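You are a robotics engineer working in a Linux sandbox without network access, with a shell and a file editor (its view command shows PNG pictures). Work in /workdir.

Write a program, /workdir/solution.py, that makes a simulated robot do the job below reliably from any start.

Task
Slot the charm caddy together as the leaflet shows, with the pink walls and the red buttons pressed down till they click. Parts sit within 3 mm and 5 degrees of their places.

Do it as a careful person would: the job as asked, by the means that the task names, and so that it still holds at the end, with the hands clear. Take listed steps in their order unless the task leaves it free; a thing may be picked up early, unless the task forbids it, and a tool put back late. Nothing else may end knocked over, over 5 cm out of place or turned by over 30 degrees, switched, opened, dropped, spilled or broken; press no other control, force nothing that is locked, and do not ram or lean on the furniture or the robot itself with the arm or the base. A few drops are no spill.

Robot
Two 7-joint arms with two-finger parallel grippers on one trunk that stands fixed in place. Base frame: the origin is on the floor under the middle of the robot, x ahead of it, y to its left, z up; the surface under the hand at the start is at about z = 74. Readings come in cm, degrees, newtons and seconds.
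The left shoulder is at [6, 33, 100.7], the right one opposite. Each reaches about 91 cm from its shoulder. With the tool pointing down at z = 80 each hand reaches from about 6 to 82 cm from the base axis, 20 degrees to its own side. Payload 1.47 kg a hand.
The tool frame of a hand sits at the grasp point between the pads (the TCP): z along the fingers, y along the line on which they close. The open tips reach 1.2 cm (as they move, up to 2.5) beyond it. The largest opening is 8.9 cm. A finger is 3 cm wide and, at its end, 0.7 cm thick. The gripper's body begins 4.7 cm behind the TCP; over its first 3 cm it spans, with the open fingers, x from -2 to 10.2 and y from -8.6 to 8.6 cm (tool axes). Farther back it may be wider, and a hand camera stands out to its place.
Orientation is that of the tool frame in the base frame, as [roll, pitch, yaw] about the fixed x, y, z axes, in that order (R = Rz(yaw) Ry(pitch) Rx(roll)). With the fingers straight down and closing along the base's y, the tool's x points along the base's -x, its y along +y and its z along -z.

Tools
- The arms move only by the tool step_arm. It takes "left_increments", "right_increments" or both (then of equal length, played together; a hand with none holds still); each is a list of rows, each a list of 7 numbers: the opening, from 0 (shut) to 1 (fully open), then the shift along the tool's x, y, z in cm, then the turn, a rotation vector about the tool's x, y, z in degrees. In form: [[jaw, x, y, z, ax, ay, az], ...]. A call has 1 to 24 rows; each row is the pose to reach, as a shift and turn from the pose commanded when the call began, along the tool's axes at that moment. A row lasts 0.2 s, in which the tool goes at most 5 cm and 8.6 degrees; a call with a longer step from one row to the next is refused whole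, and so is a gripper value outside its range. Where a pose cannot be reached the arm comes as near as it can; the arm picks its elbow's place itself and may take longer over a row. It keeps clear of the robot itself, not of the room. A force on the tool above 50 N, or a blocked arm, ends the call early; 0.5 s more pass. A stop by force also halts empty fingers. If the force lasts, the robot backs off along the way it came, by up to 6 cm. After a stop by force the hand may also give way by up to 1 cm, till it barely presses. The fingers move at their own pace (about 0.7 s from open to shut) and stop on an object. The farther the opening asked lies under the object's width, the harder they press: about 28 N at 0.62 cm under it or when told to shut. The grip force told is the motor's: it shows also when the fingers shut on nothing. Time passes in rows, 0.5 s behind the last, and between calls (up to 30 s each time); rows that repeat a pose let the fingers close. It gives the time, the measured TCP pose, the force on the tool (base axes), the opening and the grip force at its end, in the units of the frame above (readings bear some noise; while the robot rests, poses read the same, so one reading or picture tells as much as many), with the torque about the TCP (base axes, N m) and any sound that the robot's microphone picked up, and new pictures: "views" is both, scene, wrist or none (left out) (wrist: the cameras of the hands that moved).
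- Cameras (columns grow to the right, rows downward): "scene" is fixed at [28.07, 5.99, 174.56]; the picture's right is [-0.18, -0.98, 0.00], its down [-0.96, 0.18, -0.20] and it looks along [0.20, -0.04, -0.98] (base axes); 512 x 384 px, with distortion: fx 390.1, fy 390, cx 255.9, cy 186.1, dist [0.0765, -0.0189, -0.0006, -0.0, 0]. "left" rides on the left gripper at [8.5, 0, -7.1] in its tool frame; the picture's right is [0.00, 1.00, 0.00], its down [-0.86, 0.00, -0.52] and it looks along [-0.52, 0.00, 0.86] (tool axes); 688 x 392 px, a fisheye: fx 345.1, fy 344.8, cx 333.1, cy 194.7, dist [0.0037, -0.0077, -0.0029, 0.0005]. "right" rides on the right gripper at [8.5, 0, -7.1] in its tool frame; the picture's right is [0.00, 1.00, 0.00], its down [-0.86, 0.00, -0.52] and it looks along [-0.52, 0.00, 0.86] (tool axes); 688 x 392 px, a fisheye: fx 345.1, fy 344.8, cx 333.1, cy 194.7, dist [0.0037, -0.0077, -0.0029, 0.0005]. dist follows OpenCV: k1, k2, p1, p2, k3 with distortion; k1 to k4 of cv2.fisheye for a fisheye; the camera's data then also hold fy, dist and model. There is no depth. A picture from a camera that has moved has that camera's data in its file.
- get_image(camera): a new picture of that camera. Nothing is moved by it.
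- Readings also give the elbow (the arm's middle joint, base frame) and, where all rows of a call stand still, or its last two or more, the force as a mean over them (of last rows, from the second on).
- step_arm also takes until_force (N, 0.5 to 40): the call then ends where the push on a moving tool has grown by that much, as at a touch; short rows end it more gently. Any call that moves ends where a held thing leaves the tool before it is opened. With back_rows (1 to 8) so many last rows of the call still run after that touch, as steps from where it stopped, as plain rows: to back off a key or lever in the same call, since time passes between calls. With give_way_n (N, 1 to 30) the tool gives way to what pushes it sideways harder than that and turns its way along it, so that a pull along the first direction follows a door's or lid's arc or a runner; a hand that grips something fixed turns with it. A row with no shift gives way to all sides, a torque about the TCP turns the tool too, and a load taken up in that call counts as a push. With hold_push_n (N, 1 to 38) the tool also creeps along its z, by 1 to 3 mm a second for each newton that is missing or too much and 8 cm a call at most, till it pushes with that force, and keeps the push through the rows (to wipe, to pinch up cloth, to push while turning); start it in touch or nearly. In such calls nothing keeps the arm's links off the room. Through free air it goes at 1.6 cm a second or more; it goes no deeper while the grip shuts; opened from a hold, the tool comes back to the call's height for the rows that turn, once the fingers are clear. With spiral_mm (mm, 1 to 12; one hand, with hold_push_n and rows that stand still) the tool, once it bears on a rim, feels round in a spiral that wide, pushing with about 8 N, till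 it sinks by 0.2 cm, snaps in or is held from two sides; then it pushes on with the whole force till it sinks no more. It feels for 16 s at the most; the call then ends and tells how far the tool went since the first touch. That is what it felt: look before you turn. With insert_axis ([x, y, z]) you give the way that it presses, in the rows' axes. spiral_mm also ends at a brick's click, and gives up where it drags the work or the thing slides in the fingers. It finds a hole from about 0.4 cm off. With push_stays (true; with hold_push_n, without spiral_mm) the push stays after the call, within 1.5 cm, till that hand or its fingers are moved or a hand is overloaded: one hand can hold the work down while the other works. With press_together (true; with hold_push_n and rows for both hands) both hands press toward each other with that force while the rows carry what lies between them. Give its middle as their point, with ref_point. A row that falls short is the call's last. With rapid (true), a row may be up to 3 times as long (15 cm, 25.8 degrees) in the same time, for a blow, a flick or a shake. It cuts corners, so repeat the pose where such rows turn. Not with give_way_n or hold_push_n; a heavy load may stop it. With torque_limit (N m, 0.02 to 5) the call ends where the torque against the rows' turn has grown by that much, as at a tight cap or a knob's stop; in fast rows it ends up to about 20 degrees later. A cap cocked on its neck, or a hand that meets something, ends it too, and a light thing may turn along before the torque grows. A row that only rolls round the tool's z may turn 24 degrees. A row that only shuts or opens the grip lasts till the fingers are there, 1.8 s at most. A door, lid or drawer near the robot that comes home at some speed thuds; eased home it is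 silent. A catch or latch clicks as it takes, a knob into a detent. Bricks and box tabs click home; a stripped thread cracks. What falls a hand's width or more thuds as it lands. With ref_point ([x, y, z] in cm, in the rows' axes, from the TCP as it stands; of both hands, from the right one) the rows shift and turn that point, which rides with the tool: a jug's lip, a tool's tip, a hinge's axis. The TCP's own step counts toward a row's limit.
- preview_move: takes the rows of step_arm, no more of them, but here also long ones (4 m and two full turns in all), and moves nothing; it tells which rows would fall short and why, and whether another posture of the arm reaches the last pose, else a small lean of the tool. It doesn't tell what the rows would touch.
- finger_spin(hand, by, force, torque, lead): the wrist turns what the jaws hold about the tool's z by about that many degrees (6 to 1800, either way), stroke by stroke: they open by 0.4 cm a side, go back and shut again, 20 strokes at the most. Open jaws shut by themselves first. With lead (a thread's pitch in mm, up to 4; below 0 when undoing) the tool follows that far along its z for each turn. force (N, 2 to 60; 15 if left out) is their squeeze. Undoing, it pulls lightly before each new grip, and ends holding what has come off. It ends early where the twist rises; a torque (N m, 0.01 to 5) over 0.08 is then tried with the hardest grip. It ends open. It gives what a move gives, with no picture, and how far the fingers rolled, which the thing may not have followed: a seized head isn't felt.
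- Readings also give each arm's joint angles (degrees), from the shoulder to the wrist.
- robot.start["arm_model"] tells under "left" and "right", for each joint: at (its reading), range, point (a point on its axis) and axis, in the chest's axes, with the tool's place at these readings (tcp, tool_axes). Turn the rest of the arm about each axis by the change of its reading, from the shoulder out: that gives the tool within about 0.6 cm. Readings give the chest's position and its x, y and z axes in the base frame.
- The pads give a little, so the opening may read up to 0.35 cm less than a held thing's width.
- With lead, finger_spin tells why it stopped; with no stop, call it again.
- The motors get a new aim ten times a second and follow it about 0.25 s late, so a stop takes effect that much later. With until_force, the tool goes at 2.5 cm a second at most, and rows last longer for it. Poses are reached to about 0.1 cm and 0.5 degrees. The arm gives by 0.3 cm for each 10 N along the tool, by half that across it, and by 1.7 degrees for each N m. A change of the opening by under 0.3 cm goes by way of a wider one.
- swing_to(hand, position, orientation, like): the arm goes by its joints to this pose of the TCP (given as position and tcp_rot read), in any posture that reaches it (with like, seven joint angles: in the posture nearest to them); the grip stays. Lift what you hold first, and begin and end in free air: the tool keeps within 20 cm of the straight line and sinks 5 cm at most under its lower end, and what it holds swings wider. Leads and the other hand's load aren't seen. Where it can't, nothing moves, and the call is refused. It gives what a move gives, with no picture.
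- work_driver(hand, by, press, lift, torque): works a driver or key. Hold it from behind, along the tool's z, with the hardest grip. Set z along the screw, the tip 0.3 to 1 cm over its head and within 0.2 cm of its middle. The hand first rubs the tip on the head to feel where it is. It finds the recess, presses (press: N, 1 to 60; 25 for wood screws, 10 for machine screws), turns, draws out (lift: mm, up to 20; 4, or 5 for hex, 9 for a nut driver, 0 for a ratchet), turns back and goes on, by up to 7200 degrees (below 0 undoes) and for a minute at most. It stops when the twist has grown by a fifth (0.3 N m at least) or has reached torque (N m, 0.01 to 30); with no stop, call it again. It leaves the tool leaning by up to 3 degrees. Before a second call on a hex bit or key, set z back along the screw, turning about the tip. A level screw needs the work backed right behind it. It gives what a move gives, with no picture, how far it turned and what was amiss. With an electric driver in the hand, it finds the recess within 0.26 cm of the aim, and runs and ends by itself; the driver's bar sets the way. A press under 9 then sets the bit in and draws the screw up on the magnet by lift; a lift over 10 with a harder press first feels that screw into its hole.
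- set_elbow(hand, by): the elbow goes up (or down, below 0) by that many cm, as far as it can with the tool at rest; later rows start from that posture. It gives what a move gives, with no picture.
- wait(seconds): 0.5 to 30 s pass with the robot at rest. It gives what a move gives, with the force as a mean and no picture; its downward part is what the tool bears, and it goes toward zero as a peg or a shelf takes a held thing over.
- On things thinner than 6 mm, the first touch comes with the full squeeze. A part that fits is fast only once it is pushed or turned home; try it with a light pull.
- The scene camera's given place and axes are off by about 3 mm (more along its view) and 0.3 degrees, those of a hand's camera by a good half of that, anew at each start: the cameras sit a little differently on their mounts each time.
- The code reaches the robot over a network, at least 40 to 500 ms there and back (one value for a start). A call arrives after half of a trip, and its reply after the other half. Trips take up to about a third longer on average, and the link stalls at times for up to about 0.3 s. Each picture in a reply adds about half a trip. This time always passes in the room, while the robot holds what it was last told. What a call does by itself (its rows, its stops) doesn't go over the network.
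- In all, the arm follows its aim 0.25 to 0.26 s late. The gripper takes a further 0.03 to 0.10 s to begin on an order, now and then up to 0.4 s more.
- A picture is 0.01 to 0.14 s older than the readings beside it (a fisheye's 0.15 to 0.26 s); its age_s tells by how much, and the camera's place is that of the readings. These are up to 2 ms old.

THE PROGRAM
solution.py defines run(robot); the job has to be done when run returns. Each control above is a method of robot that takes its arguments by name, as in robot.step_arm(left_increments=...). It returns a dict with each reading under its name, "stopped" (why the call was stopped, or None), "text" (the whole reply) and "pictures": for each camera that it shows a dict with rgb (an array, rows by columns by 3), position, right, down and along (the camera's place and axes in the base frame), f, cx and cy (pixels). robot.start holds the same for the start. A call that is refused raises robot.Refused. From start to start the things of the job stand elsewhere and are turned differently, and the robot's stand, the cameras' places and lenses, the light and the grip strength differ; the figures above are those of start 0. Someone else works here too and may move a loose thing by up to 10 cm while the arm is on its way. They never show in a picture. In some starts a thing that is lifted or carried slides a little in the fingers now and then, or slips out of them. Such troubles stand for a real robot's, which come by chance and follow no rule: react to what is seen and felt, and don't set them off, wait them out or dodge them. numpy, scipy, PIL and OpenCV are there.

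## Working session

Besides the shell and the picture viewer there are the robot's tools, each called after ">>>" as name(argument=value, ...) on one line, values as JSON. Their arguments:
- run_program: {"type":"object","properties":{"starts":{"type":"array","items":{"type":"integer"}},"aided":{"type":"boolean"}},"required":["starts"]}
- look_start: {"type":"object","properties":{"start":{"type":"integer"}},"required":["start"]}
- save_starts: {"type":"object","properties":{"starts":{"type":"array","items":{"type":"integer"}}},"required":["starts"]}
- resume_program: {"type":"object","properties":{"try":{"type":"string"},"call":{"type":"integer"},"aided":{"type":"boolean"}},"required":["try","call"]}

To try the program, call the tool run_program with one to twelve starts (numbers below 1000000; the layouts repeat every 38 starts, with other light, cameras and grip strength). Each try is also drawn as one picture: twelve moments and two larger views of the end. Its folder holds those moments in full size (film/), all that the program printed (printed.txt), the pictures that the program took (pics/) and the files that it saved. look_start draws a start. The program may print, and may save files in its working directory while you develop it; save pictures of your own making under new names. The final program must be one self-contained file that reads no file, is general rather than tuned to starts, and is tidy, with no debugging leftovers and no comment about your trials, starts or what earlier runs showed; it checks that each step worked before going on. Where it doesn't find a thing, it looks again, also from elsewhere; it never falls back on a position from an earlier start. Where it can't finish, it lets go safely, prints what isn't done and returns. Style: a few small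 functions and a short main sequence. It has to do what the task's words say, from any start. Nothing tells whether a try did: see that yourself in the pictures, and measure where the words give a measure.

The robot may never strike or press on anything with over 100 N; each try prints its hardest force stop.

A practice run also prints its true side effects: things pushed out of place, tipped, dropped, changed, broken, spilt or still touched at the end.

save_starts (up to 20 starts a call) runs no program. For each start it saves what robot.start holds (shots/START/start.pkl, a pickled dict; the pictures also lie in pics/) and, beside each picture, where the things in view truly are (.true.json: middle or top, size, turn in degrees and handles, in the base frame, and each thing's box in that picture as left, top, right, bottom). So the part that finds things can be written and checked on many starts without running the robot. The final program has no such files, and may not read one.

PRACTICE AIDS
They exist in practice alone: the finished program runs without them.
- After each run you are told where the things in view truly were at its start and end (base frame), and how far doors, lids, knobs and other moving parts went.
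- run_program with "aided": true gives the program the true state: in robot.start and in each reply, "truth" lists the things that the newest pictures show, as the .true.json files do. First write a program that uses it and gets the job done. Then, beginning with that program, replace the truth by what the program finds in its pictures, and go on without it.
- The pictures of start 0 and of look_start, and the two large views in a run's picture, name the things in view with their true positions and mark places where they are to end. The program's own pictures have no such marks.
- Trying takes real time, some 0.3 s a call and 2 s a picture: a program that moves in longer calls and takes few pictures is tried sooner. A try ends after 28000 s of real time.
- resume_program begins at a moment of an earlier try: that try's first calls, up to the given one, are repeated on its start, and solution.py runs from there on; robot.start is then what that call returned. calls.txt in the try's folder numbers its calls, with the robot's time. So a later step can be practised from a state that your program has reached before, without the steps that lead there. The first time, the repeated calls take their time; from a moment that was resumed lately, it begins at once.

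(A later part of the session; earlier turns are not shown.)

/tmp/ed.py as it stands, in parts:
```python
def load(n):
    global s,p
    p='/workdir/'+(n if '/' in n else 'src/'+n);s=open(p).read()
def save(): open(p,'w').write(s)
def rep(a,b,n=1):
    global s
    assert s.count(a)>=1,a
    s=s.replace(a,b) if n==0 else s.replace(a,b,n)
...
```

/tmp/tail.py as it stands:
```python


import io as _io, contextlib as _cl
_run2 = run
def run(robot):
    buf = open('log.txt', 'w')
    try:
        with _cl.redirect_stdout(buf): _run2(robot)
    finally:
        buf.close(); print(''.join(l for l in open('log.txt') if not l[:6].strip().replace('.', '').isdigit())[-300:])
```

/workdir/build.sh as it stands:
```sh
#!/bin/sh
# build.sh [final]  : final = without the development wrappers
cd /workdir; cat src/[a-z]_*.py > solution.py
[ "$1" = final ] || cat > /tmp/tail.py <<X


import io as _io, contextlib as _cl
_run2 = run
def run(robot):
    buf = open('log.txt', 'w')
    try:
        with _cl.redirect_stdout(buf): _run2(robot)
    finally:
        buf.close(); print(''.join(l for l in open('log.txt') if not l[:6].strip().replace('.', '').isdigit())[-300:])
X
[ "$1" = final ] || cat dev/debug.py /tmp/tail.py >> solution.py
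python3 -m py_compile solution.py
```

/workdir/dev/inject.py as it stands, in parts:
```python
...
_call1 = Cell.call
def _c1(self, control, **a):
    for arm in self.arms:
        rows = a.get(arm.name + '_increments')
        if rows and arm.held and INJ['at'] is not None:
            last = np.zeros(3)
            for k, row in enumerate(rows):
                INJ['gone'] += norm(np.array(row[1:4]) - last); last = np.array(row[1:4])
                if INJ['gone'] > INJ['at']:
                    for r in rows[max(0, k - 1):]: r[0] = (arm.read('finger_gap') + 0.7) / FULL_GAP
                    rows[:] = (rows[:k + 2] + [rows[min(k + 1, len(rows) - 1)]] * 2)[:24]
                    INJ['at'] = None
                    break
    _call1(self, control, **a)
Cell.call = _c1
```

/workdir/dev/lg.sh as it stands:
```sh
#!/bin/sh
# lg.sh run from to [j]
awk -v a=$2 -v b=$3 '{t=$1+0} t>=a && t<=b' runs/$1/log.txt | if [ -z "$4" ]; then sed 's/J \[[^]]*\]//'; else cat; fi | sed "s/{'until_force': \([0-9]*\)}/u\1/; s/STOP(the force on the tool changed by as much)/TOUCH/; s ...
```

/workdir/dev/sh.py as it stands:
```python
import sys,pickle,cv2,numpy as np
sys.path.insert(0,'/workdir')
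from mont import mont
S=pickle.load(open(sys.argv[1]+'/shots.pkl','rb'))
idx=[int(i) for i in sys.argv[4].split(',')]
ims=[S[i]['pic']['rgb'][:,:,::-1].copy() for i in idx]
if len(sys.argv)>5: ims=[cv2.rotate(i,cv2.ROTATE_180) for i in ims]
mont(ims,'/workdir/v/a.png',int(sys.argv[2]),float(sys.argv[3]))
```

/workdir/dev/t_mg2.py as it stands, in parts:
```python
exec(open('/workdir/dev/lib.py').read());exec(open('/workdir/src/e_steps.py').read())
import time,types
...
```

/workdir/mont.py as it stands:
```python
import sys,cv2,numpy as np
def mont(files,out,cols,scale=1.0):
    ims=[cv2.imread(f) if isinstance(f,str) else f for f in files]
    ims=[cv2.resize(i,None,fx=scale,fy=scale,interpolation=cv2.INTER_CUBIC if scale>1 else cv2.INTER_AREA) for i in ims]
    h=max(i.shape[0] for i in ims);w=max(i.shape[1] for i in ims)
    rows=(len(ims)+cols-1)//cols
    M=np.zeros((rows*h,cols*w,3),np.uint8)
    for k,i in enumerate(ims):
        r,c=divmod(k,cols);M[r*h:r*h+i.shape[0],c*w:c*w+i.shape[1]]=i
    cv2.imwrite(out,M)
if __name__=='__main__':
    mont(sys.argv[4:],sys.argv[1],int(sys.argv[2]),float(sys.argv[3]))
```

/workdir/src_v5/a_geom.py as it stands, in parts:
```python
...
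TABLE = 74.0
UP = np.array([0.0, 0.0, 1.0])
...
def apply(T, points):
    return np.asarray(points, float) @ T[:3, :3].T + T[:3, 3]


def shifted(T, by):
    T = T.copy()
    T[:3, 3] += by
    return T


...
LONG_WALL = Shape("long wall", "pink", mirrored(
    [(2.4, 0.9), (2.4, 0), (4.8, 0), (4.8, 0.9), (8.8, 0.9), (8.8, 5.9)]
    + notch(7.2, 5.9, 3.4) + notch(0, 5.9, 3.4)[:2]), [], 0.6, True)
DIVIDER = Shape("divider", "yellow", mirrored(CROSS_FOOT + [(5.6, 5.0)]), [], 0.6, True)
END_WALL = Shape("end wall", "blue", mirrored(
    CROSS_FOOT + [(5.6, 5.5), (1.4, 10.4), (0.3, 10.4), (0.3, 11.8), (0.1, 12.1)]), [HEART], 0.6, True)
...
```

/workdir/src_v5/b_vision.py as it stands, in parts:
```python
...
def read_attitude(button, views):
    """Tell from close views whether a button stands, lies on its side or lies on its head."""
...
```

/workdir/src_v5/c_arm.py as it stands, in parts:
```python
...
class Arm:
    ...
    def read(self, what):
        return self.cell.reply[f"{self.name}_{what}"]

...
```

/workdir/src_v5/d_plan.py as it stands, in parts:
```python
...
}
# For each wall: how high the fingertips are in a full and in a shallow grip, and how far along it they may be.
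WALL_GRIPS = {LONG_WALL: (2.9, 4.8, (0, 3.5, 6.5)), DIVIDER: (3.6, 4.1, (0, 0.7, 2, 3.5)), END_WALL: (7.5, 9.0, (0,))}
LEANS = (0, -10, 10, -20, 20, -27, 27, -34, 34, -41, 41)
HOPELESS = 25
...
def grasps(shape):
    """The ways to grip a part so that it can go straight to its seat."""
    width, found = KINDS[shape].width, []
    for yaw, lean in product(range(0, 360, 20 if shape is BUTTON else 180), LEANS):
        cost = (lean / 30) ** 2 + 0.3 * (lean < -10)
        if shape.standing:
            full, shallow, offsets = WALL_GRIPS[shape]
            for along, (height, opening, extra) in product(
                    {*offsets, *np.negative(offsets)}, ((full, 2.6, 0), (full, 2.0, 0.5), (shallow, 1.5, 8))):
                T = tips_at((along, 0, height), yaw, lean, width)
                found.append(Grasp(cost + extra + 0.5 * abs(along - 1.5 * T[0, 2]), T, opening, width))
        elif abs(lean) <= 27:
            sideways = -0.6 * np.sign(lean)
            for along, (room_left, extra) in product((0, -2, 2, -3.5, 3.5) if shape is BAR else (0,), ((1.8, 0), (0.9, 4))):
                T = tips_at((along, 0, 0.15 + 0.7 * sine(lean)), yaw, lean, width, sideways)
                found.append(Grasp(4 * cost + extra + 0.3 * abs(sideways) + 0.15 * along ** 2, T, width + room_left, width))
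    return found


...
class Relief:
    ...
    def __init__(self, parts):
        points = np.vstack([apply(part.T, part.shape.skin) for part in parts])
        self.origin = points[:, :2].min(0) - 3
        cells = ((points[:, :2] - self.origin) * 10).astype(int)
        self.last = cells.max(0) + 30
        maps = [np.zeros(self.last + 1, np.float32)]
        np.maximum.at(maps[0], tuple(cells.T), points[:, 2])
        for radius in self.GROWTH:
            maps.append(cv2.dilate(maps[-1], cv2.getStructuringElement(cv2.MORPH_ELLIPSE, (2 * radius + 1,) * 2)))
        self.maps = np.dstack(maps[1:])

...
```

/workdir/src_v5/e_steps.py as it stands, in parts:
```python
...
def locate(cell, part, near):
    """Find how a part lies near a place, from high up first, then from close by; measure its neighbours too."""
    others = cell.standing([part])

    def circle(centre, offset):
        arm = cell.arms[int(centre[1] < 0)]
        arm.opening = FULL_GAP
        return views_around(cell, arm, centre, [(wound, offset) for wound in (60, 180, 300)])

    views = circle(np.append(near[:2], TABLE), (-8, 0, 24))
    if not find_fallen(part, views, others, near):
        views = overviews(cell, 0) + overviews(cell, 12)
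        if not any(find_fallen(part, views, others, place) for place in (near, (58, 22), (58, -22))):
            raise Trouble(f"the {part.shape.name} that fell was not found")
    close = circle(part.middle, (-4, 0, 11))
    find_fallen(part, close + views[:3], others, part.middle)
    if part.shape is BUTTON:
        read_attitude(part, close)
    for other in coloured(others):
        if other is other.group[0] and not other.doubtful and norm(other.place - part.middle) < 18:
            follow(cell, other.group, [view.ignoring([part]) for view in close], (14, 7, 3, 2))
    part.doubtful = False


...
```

```bash
cd /workdir && dev/lg.sh 016_start15 1220 1253 | cut -c1-170; dev/lg.sh 016_start15 1407 1437 | cut -c1-170;  dev/lg.sh 016_start15 455 484 | cut -c1-170; grep -n "pic " runs/016_start15/log.txt | awk '$2>450 && $2<456 || $2>1215 && $2<1221 || $2>1400 && $2<1408 || $2>1525&&$2<1531 || $2>519&&$2<524' | cut -c1-60
```

```text
1220.7 . l 19 [66.04 7.37 88.48] y-86 e0.09/0.2 F [-0.4, 0.7, 0.4] g8.86 
1220.7 pic 135 left 
1220.7 find_fallen True [66.24 3.42 77.46] tilt 112 ERR[end wall [-0.11 -0.12 -0.02] 0.0 tilt112]
1220.7 < locate [66.24 3.42 77.46] up [ 0.04 0.92 -0.38] above 0 ERR[end wall [-0.11 -0.12 -0.02] 0.0 tilt112]
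1220.7 choose end wall left cost 201.6 lean -34 open 2.6 at [65.67 7.12 76.41] y-59.0 in part [0.85 0. 9.85] goal [66.39 0.97 84.85] y-148.4
1220.7 choose end wall left cost 90.0 lean 0 open 2.8 at [66.51 9.06 77.31] y-104.9 in part [ 0.99 1.74 11.33] goal [66.51 9.06 77.31] y-104.9
1220.7 > make_room end wall
1220.7 choose end wall left cost 0.4 lean -0 open 0.0 at [64.79 3.8 81.46] y31.0 in part [3.16 2.61 4.82] goal [67.36 0.74 81.46] y31.0
1220.7 > slide end wall 
1239.3 . l 24 [64.98 4.76 87. ] y97 e0.15/0.4 F [-0.6, -0.9, 0.4] g0.00 
1242.2 . l 11 [64.88 3.79 86.5 ] y31 e0.10/0.3 F [-1.0, 0.3, -0.9] g0.00 
1244.9 . l 4 [64.72 3.72 82.53] y31 e0.13/0.5 F [-1.2, -0.6, -0.4] g0.00 u4 
1246.2 . l 8 [64.73 3.72 82.23] y31 e1.50/0.1 F [0.2, 0.9, 0.8] g0.00 u3 TOUCH 
1247.5 . l 3 [64.9 3.79 82.12] y31 e0.30/0.2 F [0.9, -0.1, 2.3] g0.00 
1250.2 . l 9 [67.36 0.84 81.69] y31 e0.18/0.1 F [-0.3, 2.0, 4.3] g0.00 u15 
1252.3 . l 7 [67.36 0.79 88.49] y31 e0.21/0.1 F [0.3, -0.3, 0.2] g0.00 
1252.3 < make_room True
1252.3 > locate end wall 
1407.7 . r 19 [66.17 0.16 87.4 ] y-34 e0.05/0.4 F [0.2, 0.3, 0.4] g8.82 
1407.7 pic 153 right 
1407.7 find_fallen True [69.5 -2.07 76.33] tilt 100 ERR[end wall [-0.03 0.06 0.12] -1.3 tilt100]
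1407.7 < locate [69.5 -2.07 76.33] up [-0.27 0.95 -0.17] above 0 ERR[end wall [-0.03 0.06 0.12] -1.3 tilt100]
1407.7 choose end wall left cost 215.1 lean -11 open 2.6 at [67.01 0.67 75.93] y-15.3 in part [1.64 0. 9.39] goal [65.84 -0.01 84.39] y-147.3
1407.7 choose end wall left cost 90.1 lean 0 open 2.7 at [67.83 3.71 77.57] y-74.9 in part [ 0.23 2.22 11.76] goal [67.83 3.71 77.57] y-74.9
1407.7 > make_room end wall
1407.7 choose end wall right cost 0.6 lean 10 open 0.0 at [69.12 -2.28 79.43] y-150.3 in part [0.73 2.97 5.42] goal [73.45 -4.78 79.43] y-150.3
1407.7 > slide end wall 
1425.3 . r 19 [69.06 -2.23 86.1 ] y-150 e0.15/0.3 F [-0.1, -0.3, -0.3] g0.00 
1428.6 . r 5 [69.22 -2.26 80.4 ] y-150 e0.10/0.3 F [0.7, 0.2, -0.7] g0.00 u4 
1430.4 . r 8 [69.24 -2.23 79.5 ] y-150 e0.90/0.0 F [0.2, 0.3, 0.7] g0.00 u3 TOUCH 
1431.7 . r 3 [69.27 -2.21 79.46] y-150 e0.31/0.1 F [-1.0, -0.8, 2.9] g0.00 
1434.8 . r 11 [73.61 -4.7 79.31] y-150 e0.20/0.3 F [-0.3, 0.9, 5.6] g0.00 u15 
1436.9 . r 7 [73.55 -4.81 85.8 ] y-150 e0.53/0.2 F [0.5, 0.0, -0.5] g0.00 SHORT 
1436.9 < make_room True
1436.9 > locate end wall 
 455.5 . l 19 [61.92 11.11 93.74] y-85 e0.14/0.4 F [-0.5, 0.1, 0.3] g8.89 
 455.5 pic 50 left 
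 455.5 find_fallen True [72.32 -2.66 75.02] tilt 97 ERR[divider [-0.02 0.03 0.04] -9.3 tilt100]
 455.5 < locate [72.32 -2.66 75.02] up [-0.05 0.99 -0.13] above 0 ERR[divider [-0.02 0.03 0.04] -9.3 tilt100]
 455.5 choose divider left cost 209.2 lean 3 open 2.6 at [72.83 0.94 74.52] y160.7 in part [-0.7 0. 6.1] goal [62.99 8.03 81.1 ] y-150.0
 455.5 choose divider right cost 90.5 lean 10 open 7.0 at [68.73 -2.83 77.13] y-176.9 in part [3.7 1.9 2.25] goal [68.73 -2.83 77.13] y-176.9
 455.5 > make_room divider
 455.5 choose divider left cost 209.2 lean 3 open 2.6 at [72.83 0.94 74.52] y160.7 in part [-0.7 0. 6.1] goal [62.99 8.03 81.1 ] y-150.0
 455.5 choose divider right cost 90.5 lean 10 open 7.0 at [68.73 -2.83 77.13] y-176.9 in part [3.7 1.9 2.25] goal [68.73 -2.83 77.13] y-176.9
 455.5 choose divider left cost 1.2 lean 20 open 0.0 at [71.95 -1.89 78.19] y115.7 in part [0.5 3.22 2.87] goal [73.45 0.71 78.19] y115.7
 455.5 > slide divider 
 468.0 . l 24 [72.05 -1.84 91.69] y116 e0.12/0.2 F [0.3, 0.4, 0.5] g0.00 
 469.3 . l 3 [71.95 -1.9 91.68] y116 e0.02/0.2 F [0.5, -0.2, -0.4] g0.00 
 475.4 . l 8 [71.77 -1.85 79.34] y116 e0.24/0.6 F [0.4, 0.1, -0.7] g0.00 u4 
 477.7 . l 8 [71.89 -1.83 77.72] y116 e0.22/0.1 F [-0.5, 0.2, 0.9] g0.00 u3 TOUCH 
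 479.0 . l 3 [71.96 -1.83 77.72] y116 e0.36/0.2 F [-0.4, 1.3, 4.9] g0.00 
 481.3 . l 8 [73.32 0.89 77.05] y116 e0.37/0.2 F [-0.9, 0.6, 2.5] g0.00 u15 
 483.4 . l 7 [73.39 0.9 84.13] y116 e0.11/0.1 F [-0.3, 0.0, -0.4] g0.00 
 483.4 < make_room True
 483.4 > locate divider 
294: 450.6     pic 49 left 
296: 455.5     pic 50 left 
330: 523.7     pic 56 right 
```

```bash
cd /workdir && python3 dev/sh.py runs/016_start15 3 0.8 49,50,56,135,153,165
```

```text
(no output)
```

View /workdir/v/a.png

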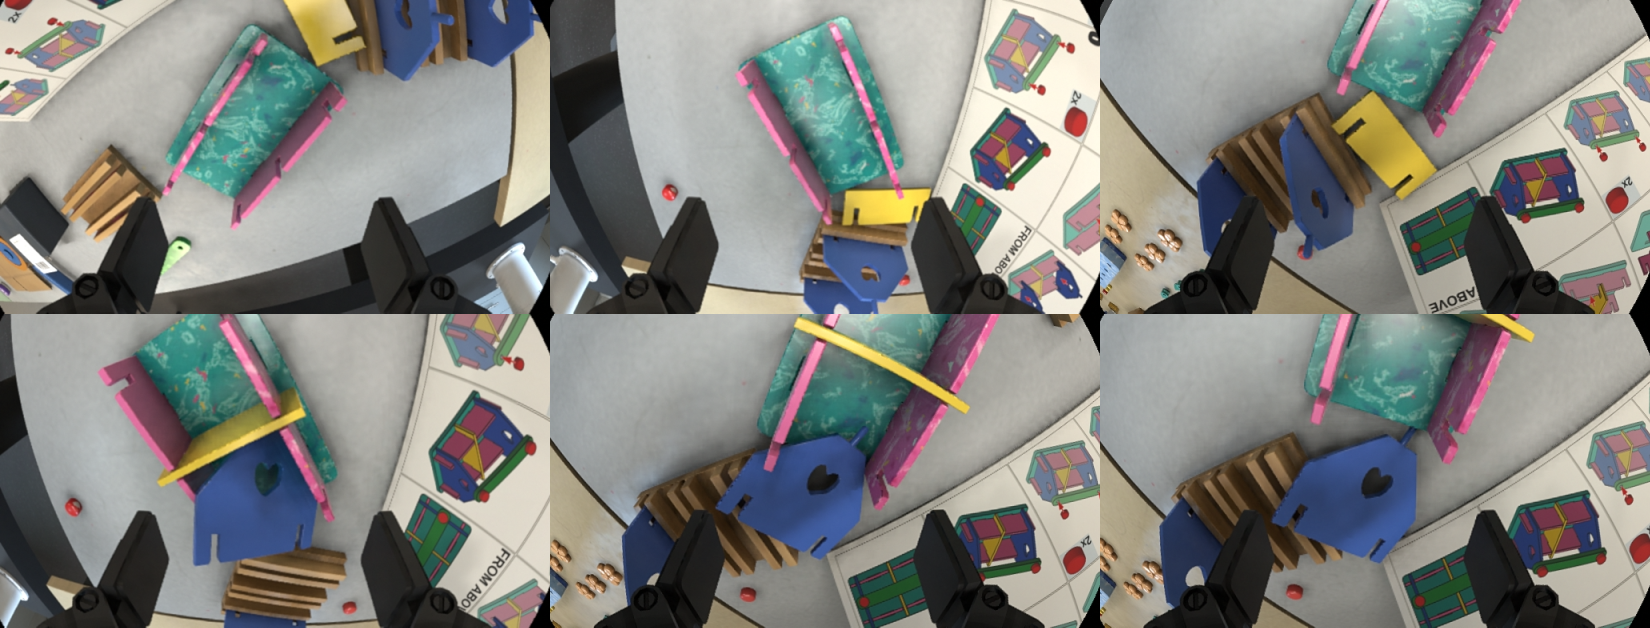

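```bash
cd /workdir && cat /tmp/ed.py && cat > /tmp/e1.py <<'E'
exec(open('/tmp/ed.py').read())
load('d_plan.py')
rep('''        maps = [np.zeros(self.last + 1, np.float32)]
        np.maximum.at(maps[0], tuple(cells.T), points[:, 2])
''','''        tops = np.zeros(self.last + 1, np.float32)
        np.maximum.at(tops, tuple(cells.T), points[:, 2])
        maps = [cv2.morphologyEx(tops, cv2.MORPH_CLOSE, np.ones((7, 7)))]
''')
rep('''# For each wall: how high the fingertips are in a full and in a shallow grip, and how far along it they may be.
WALL_GRIPS = {LONG_WALL: (2.9, 4.8, (0, 3.5, 6.5)), DIVIDER: (3.6, 4.1, (0, 0.7, 2, 3.5)), END_WALL: (7.5, 9.0, (0,))}
''','''# For each wall: how high the fingertips are, from a full grip to the shallowest, and how far along it they may be.
WALL_GRIPS = {LONG_WALL: ((2.9, 2.9, 4.8, 5.3), (0, 3.5, 6.5)),
              DIVIDER: ((3.6, 3.6, 4.1, 4.4), (0, 0.7, 2, 3.5)),
              END_WALL: ((7.5, 7.5, 9.0, 10.8), (0,))}
''')
rep('''            full, shallow, offsets = WALL_GRIPS[shape]
            for along, (height, opening, extra) in product(
                    {*offsets, *np.negative(offsets)}, ((full, 2.6, 0), (full, 2.0, 0.5), (shallow, 1.5, 8))):
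''','''            heights, offsets = WALL_GRIPS[shape]
            for along, (height, opening, extra) in product(
                    {*offsets, *np.negative(offsets)}, zip(heights, (2.6, 2.0, 1.5, 1.5), (0, 0.5, 8, 14))):
''')
save()
load('e_steps.py')
rep('''        read_attitude(part, close)
''','''        read_attitude(part, close)
    part.T = shifted(part.T, UP * max(0, TABLE - apply(part.T, part.shape.corners)[:, 2].min()))
''')
save()
s=open('/workdir/dev/inject.py').read()
s=s.replace("    for arm in self.arms:\n        rows","    hit = None\n    for arm in self.arms:\n        rows").replace("INJ['at'] = None\n                    break","INJ['at'], hit = None, arm\n                    break").replace("    _call1(self, control, **a)\n","    _call1(self, control, **a)\n    if hit: _call1(self, 'step_arm', **{hit.name + '_increments': [[0.0] * 7] * 2}, views='none')\n")
open('/workdir/dev/inject.py','w').write(s)
E
python3 /tmp/e1.py && python3 dev/t_rec.py runs/016_start12 runs/016_start13 runs/016_start14 && python3 dev/t_plan.py 2>&1 | cut -c1-260
```

```text
def load(n):
    global s,p
    p='/workdir/'+(n if '/' in n else 'src/'+n);s=open(p).read()
def save(): open(p,'w').write(s)
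def rep(a,b,n=1):
    global s
    assert s.count(a)>=1,a
    s=s.replace(a,b) if n==0 else s.replace(a,b,n)
def between(a,b,new):
    global s
    i=s.index(a);j=s.index(b,i) if b else len(s)
    s=s[:i]+new+s[j:]
016_start12 long wall [71.2 32.3 78.3] tilt 61 left cost 90 lean 0 open 6.7 in [6.6 0.8 3.8] right 0s
     neighbour ('long wall', array([74.2, 32.7, 75.2]), 'left cost 9 lean 0 open 1.5 in [0.  0.  7.3] [0. 0. 0.]') drag left cost 0 lean 0 open 0.0 in [0.  2.7 4.4] [ -8.4 -10.    0. ] 1s
016_start13 long wall [47.9 14.  76.8] tilt 0 left cost 0 lean 0 open 2.6 in [0.  0.  5.4] [15.1 -7.   0.2] 0s
016_start13 divider [ 61.6 -12.6  77.2] tilt 38 right cost 82 lean -0 open 2.6 in [0.  0.  6.1] [-2.7 21.1 -0.3] 0s
     neighbour ('end wall', array([ 64.5, -10.1,  75.2]), 'right cost 0 lean 0 open 2.6 in [ 0.  0. 10.] [0. 0. 0.]') drag none 1s
016_start13 end wall [62.6 -7.3 77.8] tilt 54 right cost 8 lean 0 open 2.6 in [-0.   1.9 13.5] right 0s
016_start13 divider [ 61.4 -12.   77.1] tilt 45 right cost 14 lean 10 open 5.9 in [5.6 0.4 2.9] right 1s
016_start13 divider [ 61.8 -13.6  77.1] tilt 45 right cost 12 lean 0 open 5.9 in [-5.2  0.3  2.8] right 0s
016_start13 end wall [ 48.1 -12.   80.1] tilt 0 right cost 0 lean -0 open 2.6 in [ 0.  0. 10.] [11.1 11.9  1. ] 0s
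016_start13 handle bar [42.3  2.  74.4] tilt 0 left cost 0 lean -0 open 4.4 in [0.  0.  2.6] [16.7  5.4 11.5] 0s
016_start13 button [71.1  9.3 74.3] tilt 0 left cost 0 lean 0 open 3.9 in [0.  0.  2.6] [-12.1   5.3  12.8] 0s
016_start14 long wall [ 50.  -10.   76.9] tilt 0 right cost 0 lean -0 open 2.6 in [0.  0.  5.4] [16.2  9.   0.2] 0s
016_start14 divider [ 63.8 -23.7  77.3] tilt 89 right cost 90 lean -0 open 7.0 in [3.2 2.  2.5] right 0s
     neighbour ('end wall', array([ 62.9, -19.7,  75.2]), 'right cost 0 lean 0 open 2.6 in [ 0.  0. 10.] [0. 0. 0.]') drag right cost 1 lean -10 open 0.0 in [3.4 3.  3. ] [-14.   0.   0.] 1s
016_start14 end wall [58.  -8.7 78.5] tilt 47 left cost 15 lean -3 open 1.5 in [ 0.   0.  13.3] [ 7.3 19.5  0.6] 0s
016_start14 end wall [ 48.2 -14.8  80. ] tilt 0 right cost 0 lean 10 open 2.6 in [ 0.4  0.  10. ] [15.7 21.3  1. ] 0s
016_start14 handle bar [45.2  3.8 74.5] tilt 0 left cost 0 lean -0 open 4.4 in [0.  0.  2.6] [17.6 -4.2 11.4] 0s
016_start14 button [ 43.3 -10.1  74.3] tilt 0 left cost 1 lean 0 open 3.9 in [0.  0.  2.6] [20.6 16.8 12.8] 0s
016_start14 button [ 38.4 -12.1  74.3] tilt 0 right cost 0 lean 0 open 3.9 in [0.  0.  2.6] [23.2  4.8 12.8] 0s
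s0 (64,3,169)->(64,3,169) [1.1 1.1] |ll 0 l0 a0.0 o2.6 |ll 0 l0 a0.0 o2.6 |dl 8 l34 a-0.7 o2.0 |er 1 l20 a0.0 o2.6 |er 0 l0 a0.0 o2.6 |hl 0 l0 a0.0 o4.4 |bl 1 l10 a0.5 o3.9 |bl 0 l0 a0.0 o3.9 1s
s1 (69,4,117)->(62,2,117) [2.5 0. ] |ll 0 l0 a0.0 o2.6 |ll 0 l0 a0.0 o2.6 |dr 7 l27 a-0.7 o2.0 |er 0 l0 a0.0 o2.6 |er 0 l0 a0.0 o2.6 |hl 0 l0 a0.0 o4.4 |br 0 l0 a0.0 o3.9 |br 0 l0 a0.0 o3.9 1s
s2 (62,4,-32)->(62,4,-32) [0.2 0.2] |ll 0 l0 a0.0 o2.6 |ll 0 l0 a0.0 o2.6 |dr 8 l27 a-0.7 o2.0 |er 0 l10 a0.0 o2.6 |er 0 l0 a0.0 o2.6 |hl 0 l0 a0.0 o4.4 |bl 1 l10 a-0.5 o3.9 |br 0 l0 a0.0 o3.9 1s
s3 (61,2,96)->(61,2,96) [0.2 0.2] |ll 0 l0 a0.0 o2.6 |ll 0 l0 a0.0 o2.6 |dl 8 l27 a-0.7 o2.0 |er 0 l0 a0.0 o2.6 |er 0 l0 a0.0 o2.6 |hl 0 l0 a0.0 o4.4 |br 1 l0 a0.0 o3.9 |bl 1 l0 a0.0 o3.9 1s
s4 (60,3,-99)->(60,3,-99) [0.2 0.2] |ll 0 l0 a0.0 o2.6 |ll 0 l0 a0.0 o2.6 |dr 8 l-27 a0.7 o2.0 |er 0 l10 a0.0 o2.6 |er 0 l0 a0.0 o2.6 |hl 0 l0 a0.0 o4.4 |bl 1 l0 a0.0 o3.9 |br 0 l0 a0.0 o3.9 1s
s5 (60,8,-53)->(60,8,-53) [0.5 0.5] |ll 0 l0 a0.0 o2.6 |ll 0 l0 a0.0 o2.6 |dl 8 l34 a-0.7 o2.0 |er 0 l0 a0.0 o2.6 |er 0 l0 a0.0 o2.6 |hl 0 l0 a0.0 o4.4 |bl 0 l0 a0.0 o3.9 |bl 1 l0 a0.0 o3.9 1s
s6 (59,11,-7)->(59,11,-7) [1.1 1.1] |ll 0 l0 a0.0 o2.6 |ll 0 l0 a0.0 o2.6 |dr 8 l-27 a0.7 o2.0 |el 0 l0 a0.0 o2.6 |er 0 l0 a0.0 o2.6 |hl 0 l0 a0.0 o4.4 |bl 0 l0 a0.0 o3.9 |br 1 l-10 a-0.5 o3.9 1s
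s7 (62,-2,-89)->(62,-2,-89) [0.5 0.5] |ll 0 l0 a0.0 o2.6 |ll 3 l-10 a0.0 o2.6 |dr 7 l27 a-0.7 o2.0 |er 0 l0 a0.0 o2.6 |er 0 l0 a0.0 o2.6 |hl 0 l0 a0.0 o4.4 |bl 2 l20 a0.1 o3.9 |br 1 l0 a0.0 o3.9 1s
s8 (58,-5,-2)->(58,-5,-2) [0. 0.] |ll 0 l0 a0.0 o2.6 |ll 0 l0 a0.0 o2.6 |dr 11 l-27 a0.7 o2.0 |er 0 l0 a0.0 o2.6 |er 0 l0 a0.0 o2.6 |hl 0 l0 a0.0 o4.4 |br 1 l0 a0.0 o3.9 |br 0 l0 a0.0 o3.9 1s
s9 (60,5,-61)->(57,4,-61) [0.2 0. ] |ll 0 l0 a0.0 o2.6 |ll 0 l0 a0.0 o2.6 |dl 8 l34 a-0.7 o2.0 |er 0 l0 a0.0 o2.6 |er 0 l0 a0.0 o2.6 |hl 1 l0 a2.0 o4.4 |bl 1 l0 a0.0 o3.9 |br 0 l0 a0.0 o3.9 1s
s10 (70,-6,-68)->(58,-12,-68) [10.1  0.2] |ll 7 l34 a0.0 o2.6 |ll 191 l34 a0.0 o2.6 |dr 8 l27 a-0.7 o2.0 |er 0 l0 a0.0 o2.6 |er 0 l0 a0.0 o2.6 |hl 1 l0 a2.0 o4.4 |br 2 l-10 a-0.1 o3.9 |bl 0 l0 a0.0 o3.9 1s
s11 (66,9,89)->(62,6,104) [2.2 0.2] |ll 0 l0 a0.0 o2.6 |ll 0 l0 a0.0 o2.6 |dr 7 l27 a-0.7 o2.0 |er 0 l0 a0.0 o2.6 |er 0 l10 a0.0 o2.6 |hl 0 l0 a0.0 o4.4 |bl 0 l0 a0.0 o3.9 |bl 1 l0 a0.0 o3.9 1s
s12 (64,12,-90)->(54,3,-105) [2.2 0. ] |ll 0 l0 a0.0 o2.6 |ll 0 l0 a0.0 o2.6 |dr 7 l27 a-0.7 o2.0 |er 0 l0 a0.0 o2.6 |er 0 l10 a0.0 o2.6 |hl 0 l0 a0.0 o4.4 |bl 1 l0 a0.0 o3.9 |bl 1 l10 a-0.5 o3.9 1s
s13 (59,7,-90)->(59,7,-90) [0.5 0.5] |ll 0 l0 a0.0 o2.6 |ll 0 l0 a0.0 o2.6 |dr 7 l27 a-0.7 o2.0 |er 0 l10 a0.0 o2.6 |er 0 l0 a0.0 o2.6 |hl 0 l0 a0.0 o4.4 |bl 1 l-10 a0.6 o3.9 |br 0 l0 a0.0 o3.9 1s
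s14 (62,-0,-98)->(62,-0,-98) [0.5 0.5] |ll 0 l0 a0.0 o2.6 |ll 0 l0 a0.0 o2.6 |dr 11 l27 a-0.7 o2.0 |er 0 l10 a0.0 o2.6 |er 0 l0 a0.0 o2.6 |hl 0 l0 a0.0 o4.4 |bl 1 l0 a0.0 o3.9 |br 0 l0 a0.0 o3.9 1s
s15 (64,8,120)->(64,8,120) [0.5 0.5] |ll 0 l0 a0.0 o2.6 |ll 0 l0 a0.0 o2.6 |dr 7 l27 a-0.7 o2.0 |er 0 l10 a0.0 o2.6 |er 0 l10 a0.0 o2.6 |hl 0 l0 a0.0 o4.4 |br 1 l10 a0.3 o3.9 |br 2 l20 a-0.1 o3.9 2s
s16 (62,-7,-71)->(62,-7,-71) [0.2 0.2] |ll 0 l-10 a0.0 o2.6 |ll 0 l0 a0.0 o2.6 |dr 10 l27 a-0.7 o2.0 |er 0 l0 a0.0 o2.6 |er 0 l0 a0.0 o2.6 |hr 0 l0 a0.0 o4.4 |br 0 l0 a0.0 o3.9 |br 0 l0 a0.0 o3.9 1s
s17 (66,2,-179)->(63,2,106) [4.8 0.3] |ll 0 l0 a0.0 o2.6 |ll 0 l0 a0.0 o2.6 |dr 7 l27 a-0.7 o2.0 |er 0 l0 a0.0 o2.6 |er 0 l0 a0.0 o2.6 |hl 0 l0 a0.0 o4.4 |br 1 l0 a0.0 o3.9 |bl 1 l0 a0.0 o3.9 1s
s18 (56,12,18)->(54,6,-12) [5.2 0. ] |ll 0 l0 a0.0 o2.6 |ll 0 l0 a0.0 o2.6 |dl 8 l34 a-0.7 o2.0 |er 0 l0 a0.0 o2.6 |er 0 l0 a0.0 o2.6 |hl 0 l0 a0.0 o4.4 |br 0 l0 a0.0 o3.9 |br 0 l0 a0.0 o3.9 1s
s19 (66,6,-109)->(62,6,-79) [5.7 0.2] |ll 0 l0 a0.0 o2.6 |ll 0 l0 a0.0 o2.6 |dr 7 l27 a-0.7 o2.0 |er 0 l10 a0.0 o2.6 |er 0 l-10 a0.0 o2.6 |hl 0 l0 a0.0 o4.4 |bl 0 l0 a0.0 o3.9 |bl 1 l0 a0.0 o3.9 1s
s20 (60,4,-10)->(60,4,-10) [1. 1.] |ll 0 l0 a0.0 o2.6 |ll 0 l0 a0.0 o2.6 |dl 9 l27 a-0.7 o2.0 |er 0 l10 a0.0 o2.6 |er 0 l0 a0.0 o2.6 |hl 0 l0 a0.0 o4.4 |br 1 l-10 a0.5 o3.9 |br 2 l20 a0.1 o3.9 2s
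s21 (55,-4,94)->(55,-4,94) [0. 0.] |ll 0 l0 a0.0 o2.6 |ll 0 l0 a0.0 o2.6 |dl 8 l34 a-0.7 o2.0 |er 0 l0 a0.0 o2.6 |er 0 l0 a0.0 o2.6 |hl 0 l0 a0.0 o4.4 |br 0 l0 a0.0 o3.9 |br 0 l0 a0.0 o3.9 1s
s22 (73,9,-36)->(62,12,-51) [5.8 0.5] |ll 1 l10 a-0.0 o2.6 |ll 135 l27 a-3.5 o2.6 |dr 7 l27 a-0.7 o2.0 |er 0 l10 a0.0 o2.6 |er 0 l10 a0.0 o2.6 |hl 0 l0 a0.0 o4.4 |bl 1 l0 a0.0 o3.9 |br 1 l10 a-0.5 o3.9 1s
s23 (63,1,84)->(63,1,84) [0.8 0.8] |ll 0 l0 a0.0 o2.6 |ll 0 l0 a0.0 o2.6 |dr 10 l27 a-0.7 o2.0 |er 0 l10 a0.0 o2.6 |er 0 l0 a0.0 o2.6 |hl 0 l0 a0.0 o4.4 |bl 1 l0 a0.0 o3.9 |br 0 l0 a0.0 o3.9 1s
s24 (51,8,-92)->(51,8,-92) [0. 0.] |ll 0 l0 a0.0 o2.6 |ll 0 l0 a0.0 o2.6 |dr 8 l27 a-0.7 o2.0 |er 0 l0 a0.0 o2.6 |er 0 l0 a0.0 o2.6 |hl 0 l0 a0.0 o4.4 |bl 0 l0 a0.0 o3.9 |br 0 l0 a0.0 o3.9 1s
s25 (65,14,2)->(54,4,77) [28.6  0. ] |ll 0 l0 a0.0 o2.6 |ll 0 l0 a0.0 o2.6 |dr 9 l34 a-0.7 o2.6 |er 0 l-10 a0.0 o2.6 |er 0 l0 a0.0 o2.6 |hl 0 l0 a0.0 o4.4 |br 1 l0 a0.0 o3.9 |bl 0 l0 a0.0 o3.9 1s
s26 (65,14,-94)->(64,12,-79) [5.  1.7] |ll 0 l0 a0.0 o2.6 |ll 0 l0 a0.0 o2.6 |dr 7 l27 a-0.7 o2.0 |er 0 l10 a0.0 o2.6 |er 1 l27 a0.0 o2.6 |hl 1 l0 a0.0 o4.4 |bl 0 l0 a0.0 o3.9 |bl 0 l0 a0.0 o3.9 1s
s27 (74,-6,79)->(57,2,79) [132.1   0. ] |ll 0 l0 a0.0 o2.6 |ll 0 l0 a0.0 o2.6 |dr 8 l-27 a0.7 o2.0 |er 0 l0 a0.0 o2.6 |er 0 l0 a0.0 o2.6 |hl 0 l0 a0.0 o4.4 |bl 1 l0 a0.0 o3.9 |br 1 l0 a0.0 o3.9 1s
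s28 (65,17,118)->(56,12,103) [1.9 0.2] |ll 0 l0 a0.0 o2.6 |ll 0 l0 a0.0 o2.6 |dl 9 l34 a-0.7 o2.0 |er 0 l0 a0.0 o2.6 |er 0 l10 a0.0 o2.6 |hl 0 l0 a0.0 o4.4 |bl 1 l0 a0.0 o3.9 |bl 1 l0 a0.0 o3.9 1s
s29 (58,-6,20)->(58,-6,20) [0.2 0.2] |ll 0 l0 a0.0 o2.6 |ll 0 l0 a0.0 o2.6 |dr 8 l27 a-0.7 o2.0 |er 0 l0 a0.0 o2.6 |er 0 l0 a0.0 o2.6 |hl 0 l0 a0.0 o4.4 |br 1 l0 a0.0 o3.9 |br 0 l0 a0.0 o3.9 1s
s30 (68,1,178)->(66,4,118) [10.3  1. ] |ll 0 l0 a0.0 o2.6 |ll 0 l0 a0.0 o2.6 |dr 7 l27 a-0.7 o2.0 |er 0 l10 a0.0 o2.6 |er 0 l10 a0.0 o2.6 |hl 0 l0 a0.0 o4.4 |br 1 l10 a0.3 o3.9 |bl 0 l0 a0.0 o3.9 1s
s31 (66,-4,-13)->(58,-3,-13) [2.1 0. ] |ll 0 l0 a0.0 o2.6 |lr 10 l41 a6.5 o2.6 |dr 7 l27 a-0.7 o2.0 |er 0 l10 a0.0 o2.6 |er 0 l0 a0.0 o2.6 |hl 0 l0 a0.0 o4.4 |bl 1 l10 a0.6 o3.9 |br 0 l0 a0.0 o3.9 1s
s32 (52,1,-98)->(52,1,-98) [0. 0.] |ll 0 l0 a0.0 o2.6 |ll 0 l0 a0.0 o2.6 |dr 7 l-27 a0.7 o2.0 |er 0 l0 a0.0 o2.6 |er 0 l0 a0.0 o2.6 |hl 0 l0 a0.0 o4.4 |br 0 l0 a0.0 o3.9 |br 1 l10 a0.6 o3.9 1s
s33 (67,1,-75)->(63,4,-75) [2.5 0.2] |ll 0 l0 a0.0 o2.6 |ll 0 l0 a0.0 o2.6 |dl 10 l41 a0.0 o2.0 |er 0 l0 a0.0 o2.6 |er 0 l10 a0.0 o2.6 |hl 0 l0 a0.0 o4.4 |br 0 l0 a0.0 o3.9 |br 1 l10 a0.5 o3.9 1s
s34 (60,13,161)->(60,13,161) [1.2 1.2] |ll 0 l0 a0.0 o2.6 |ll 0 l0 a0.0 o2.6 |dl 8 l34 a-0.7 o2.0 |el 0 l0 a0.0 o2.6 |er 0 l0 a0.0 o2.6 |hl 1 l0 a2.0 o4.4 |bl 0 l0 a0.0 o3.9 |bl 1 l0 a0.0 o3.9 1s
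s35 (62,7,-38)->(62,7,-38) [0.2 0.2] |ll 0 l0 a0.0 o2.6 |ll 0 l0 a0.0 o2.6 |dl 8 l34 a-0.7 o2.0 |er 0 l10 a0.0 o2.6 |er 0 l0 a0.0 o2.6 |hl 0 l0 a0.0 o4.4 |bl 1 l0 a0.0 o3.9 |br 0 l0 a0.0 o3.9 2s
s36 (68,-10,-78)->(63,-9,-48) [3.4 0.5] |ll 0 l10 a0.0 o2.6 |ll 0 l10 a0.0 o2.6 |dr 7 l27 a-0.7 o2.0 |er 0 l0 a0.0 o2.6 |er 0 l0 a0.0 o2.6 |hl 1 l10 a0.6 o4.4 |br 0 l0 a0.0 o3.9 |br 1 l-10 a-0.6 o3.9 1s
s37 (58,8,-86)->(58,8,-86) [0.2 0.2] |ll 0 l0 a0.0 o2.6 |ll 0 l0 a0.0 o2.6 |dr 7 l27 a-0.7 o2.0 |er 0 l0 a0.0 o2.6 |er 0 l10 a0.0 o2.6 |hl 0 l0 a0.0 o4.4 |br 0 l0 a0.0 o3.9 |bl 1 l0 a0.0 o3.9 1s
```

```bash
cd /workdir && ./build.sh && grep -c INJ solution.py
```

```text
0
```

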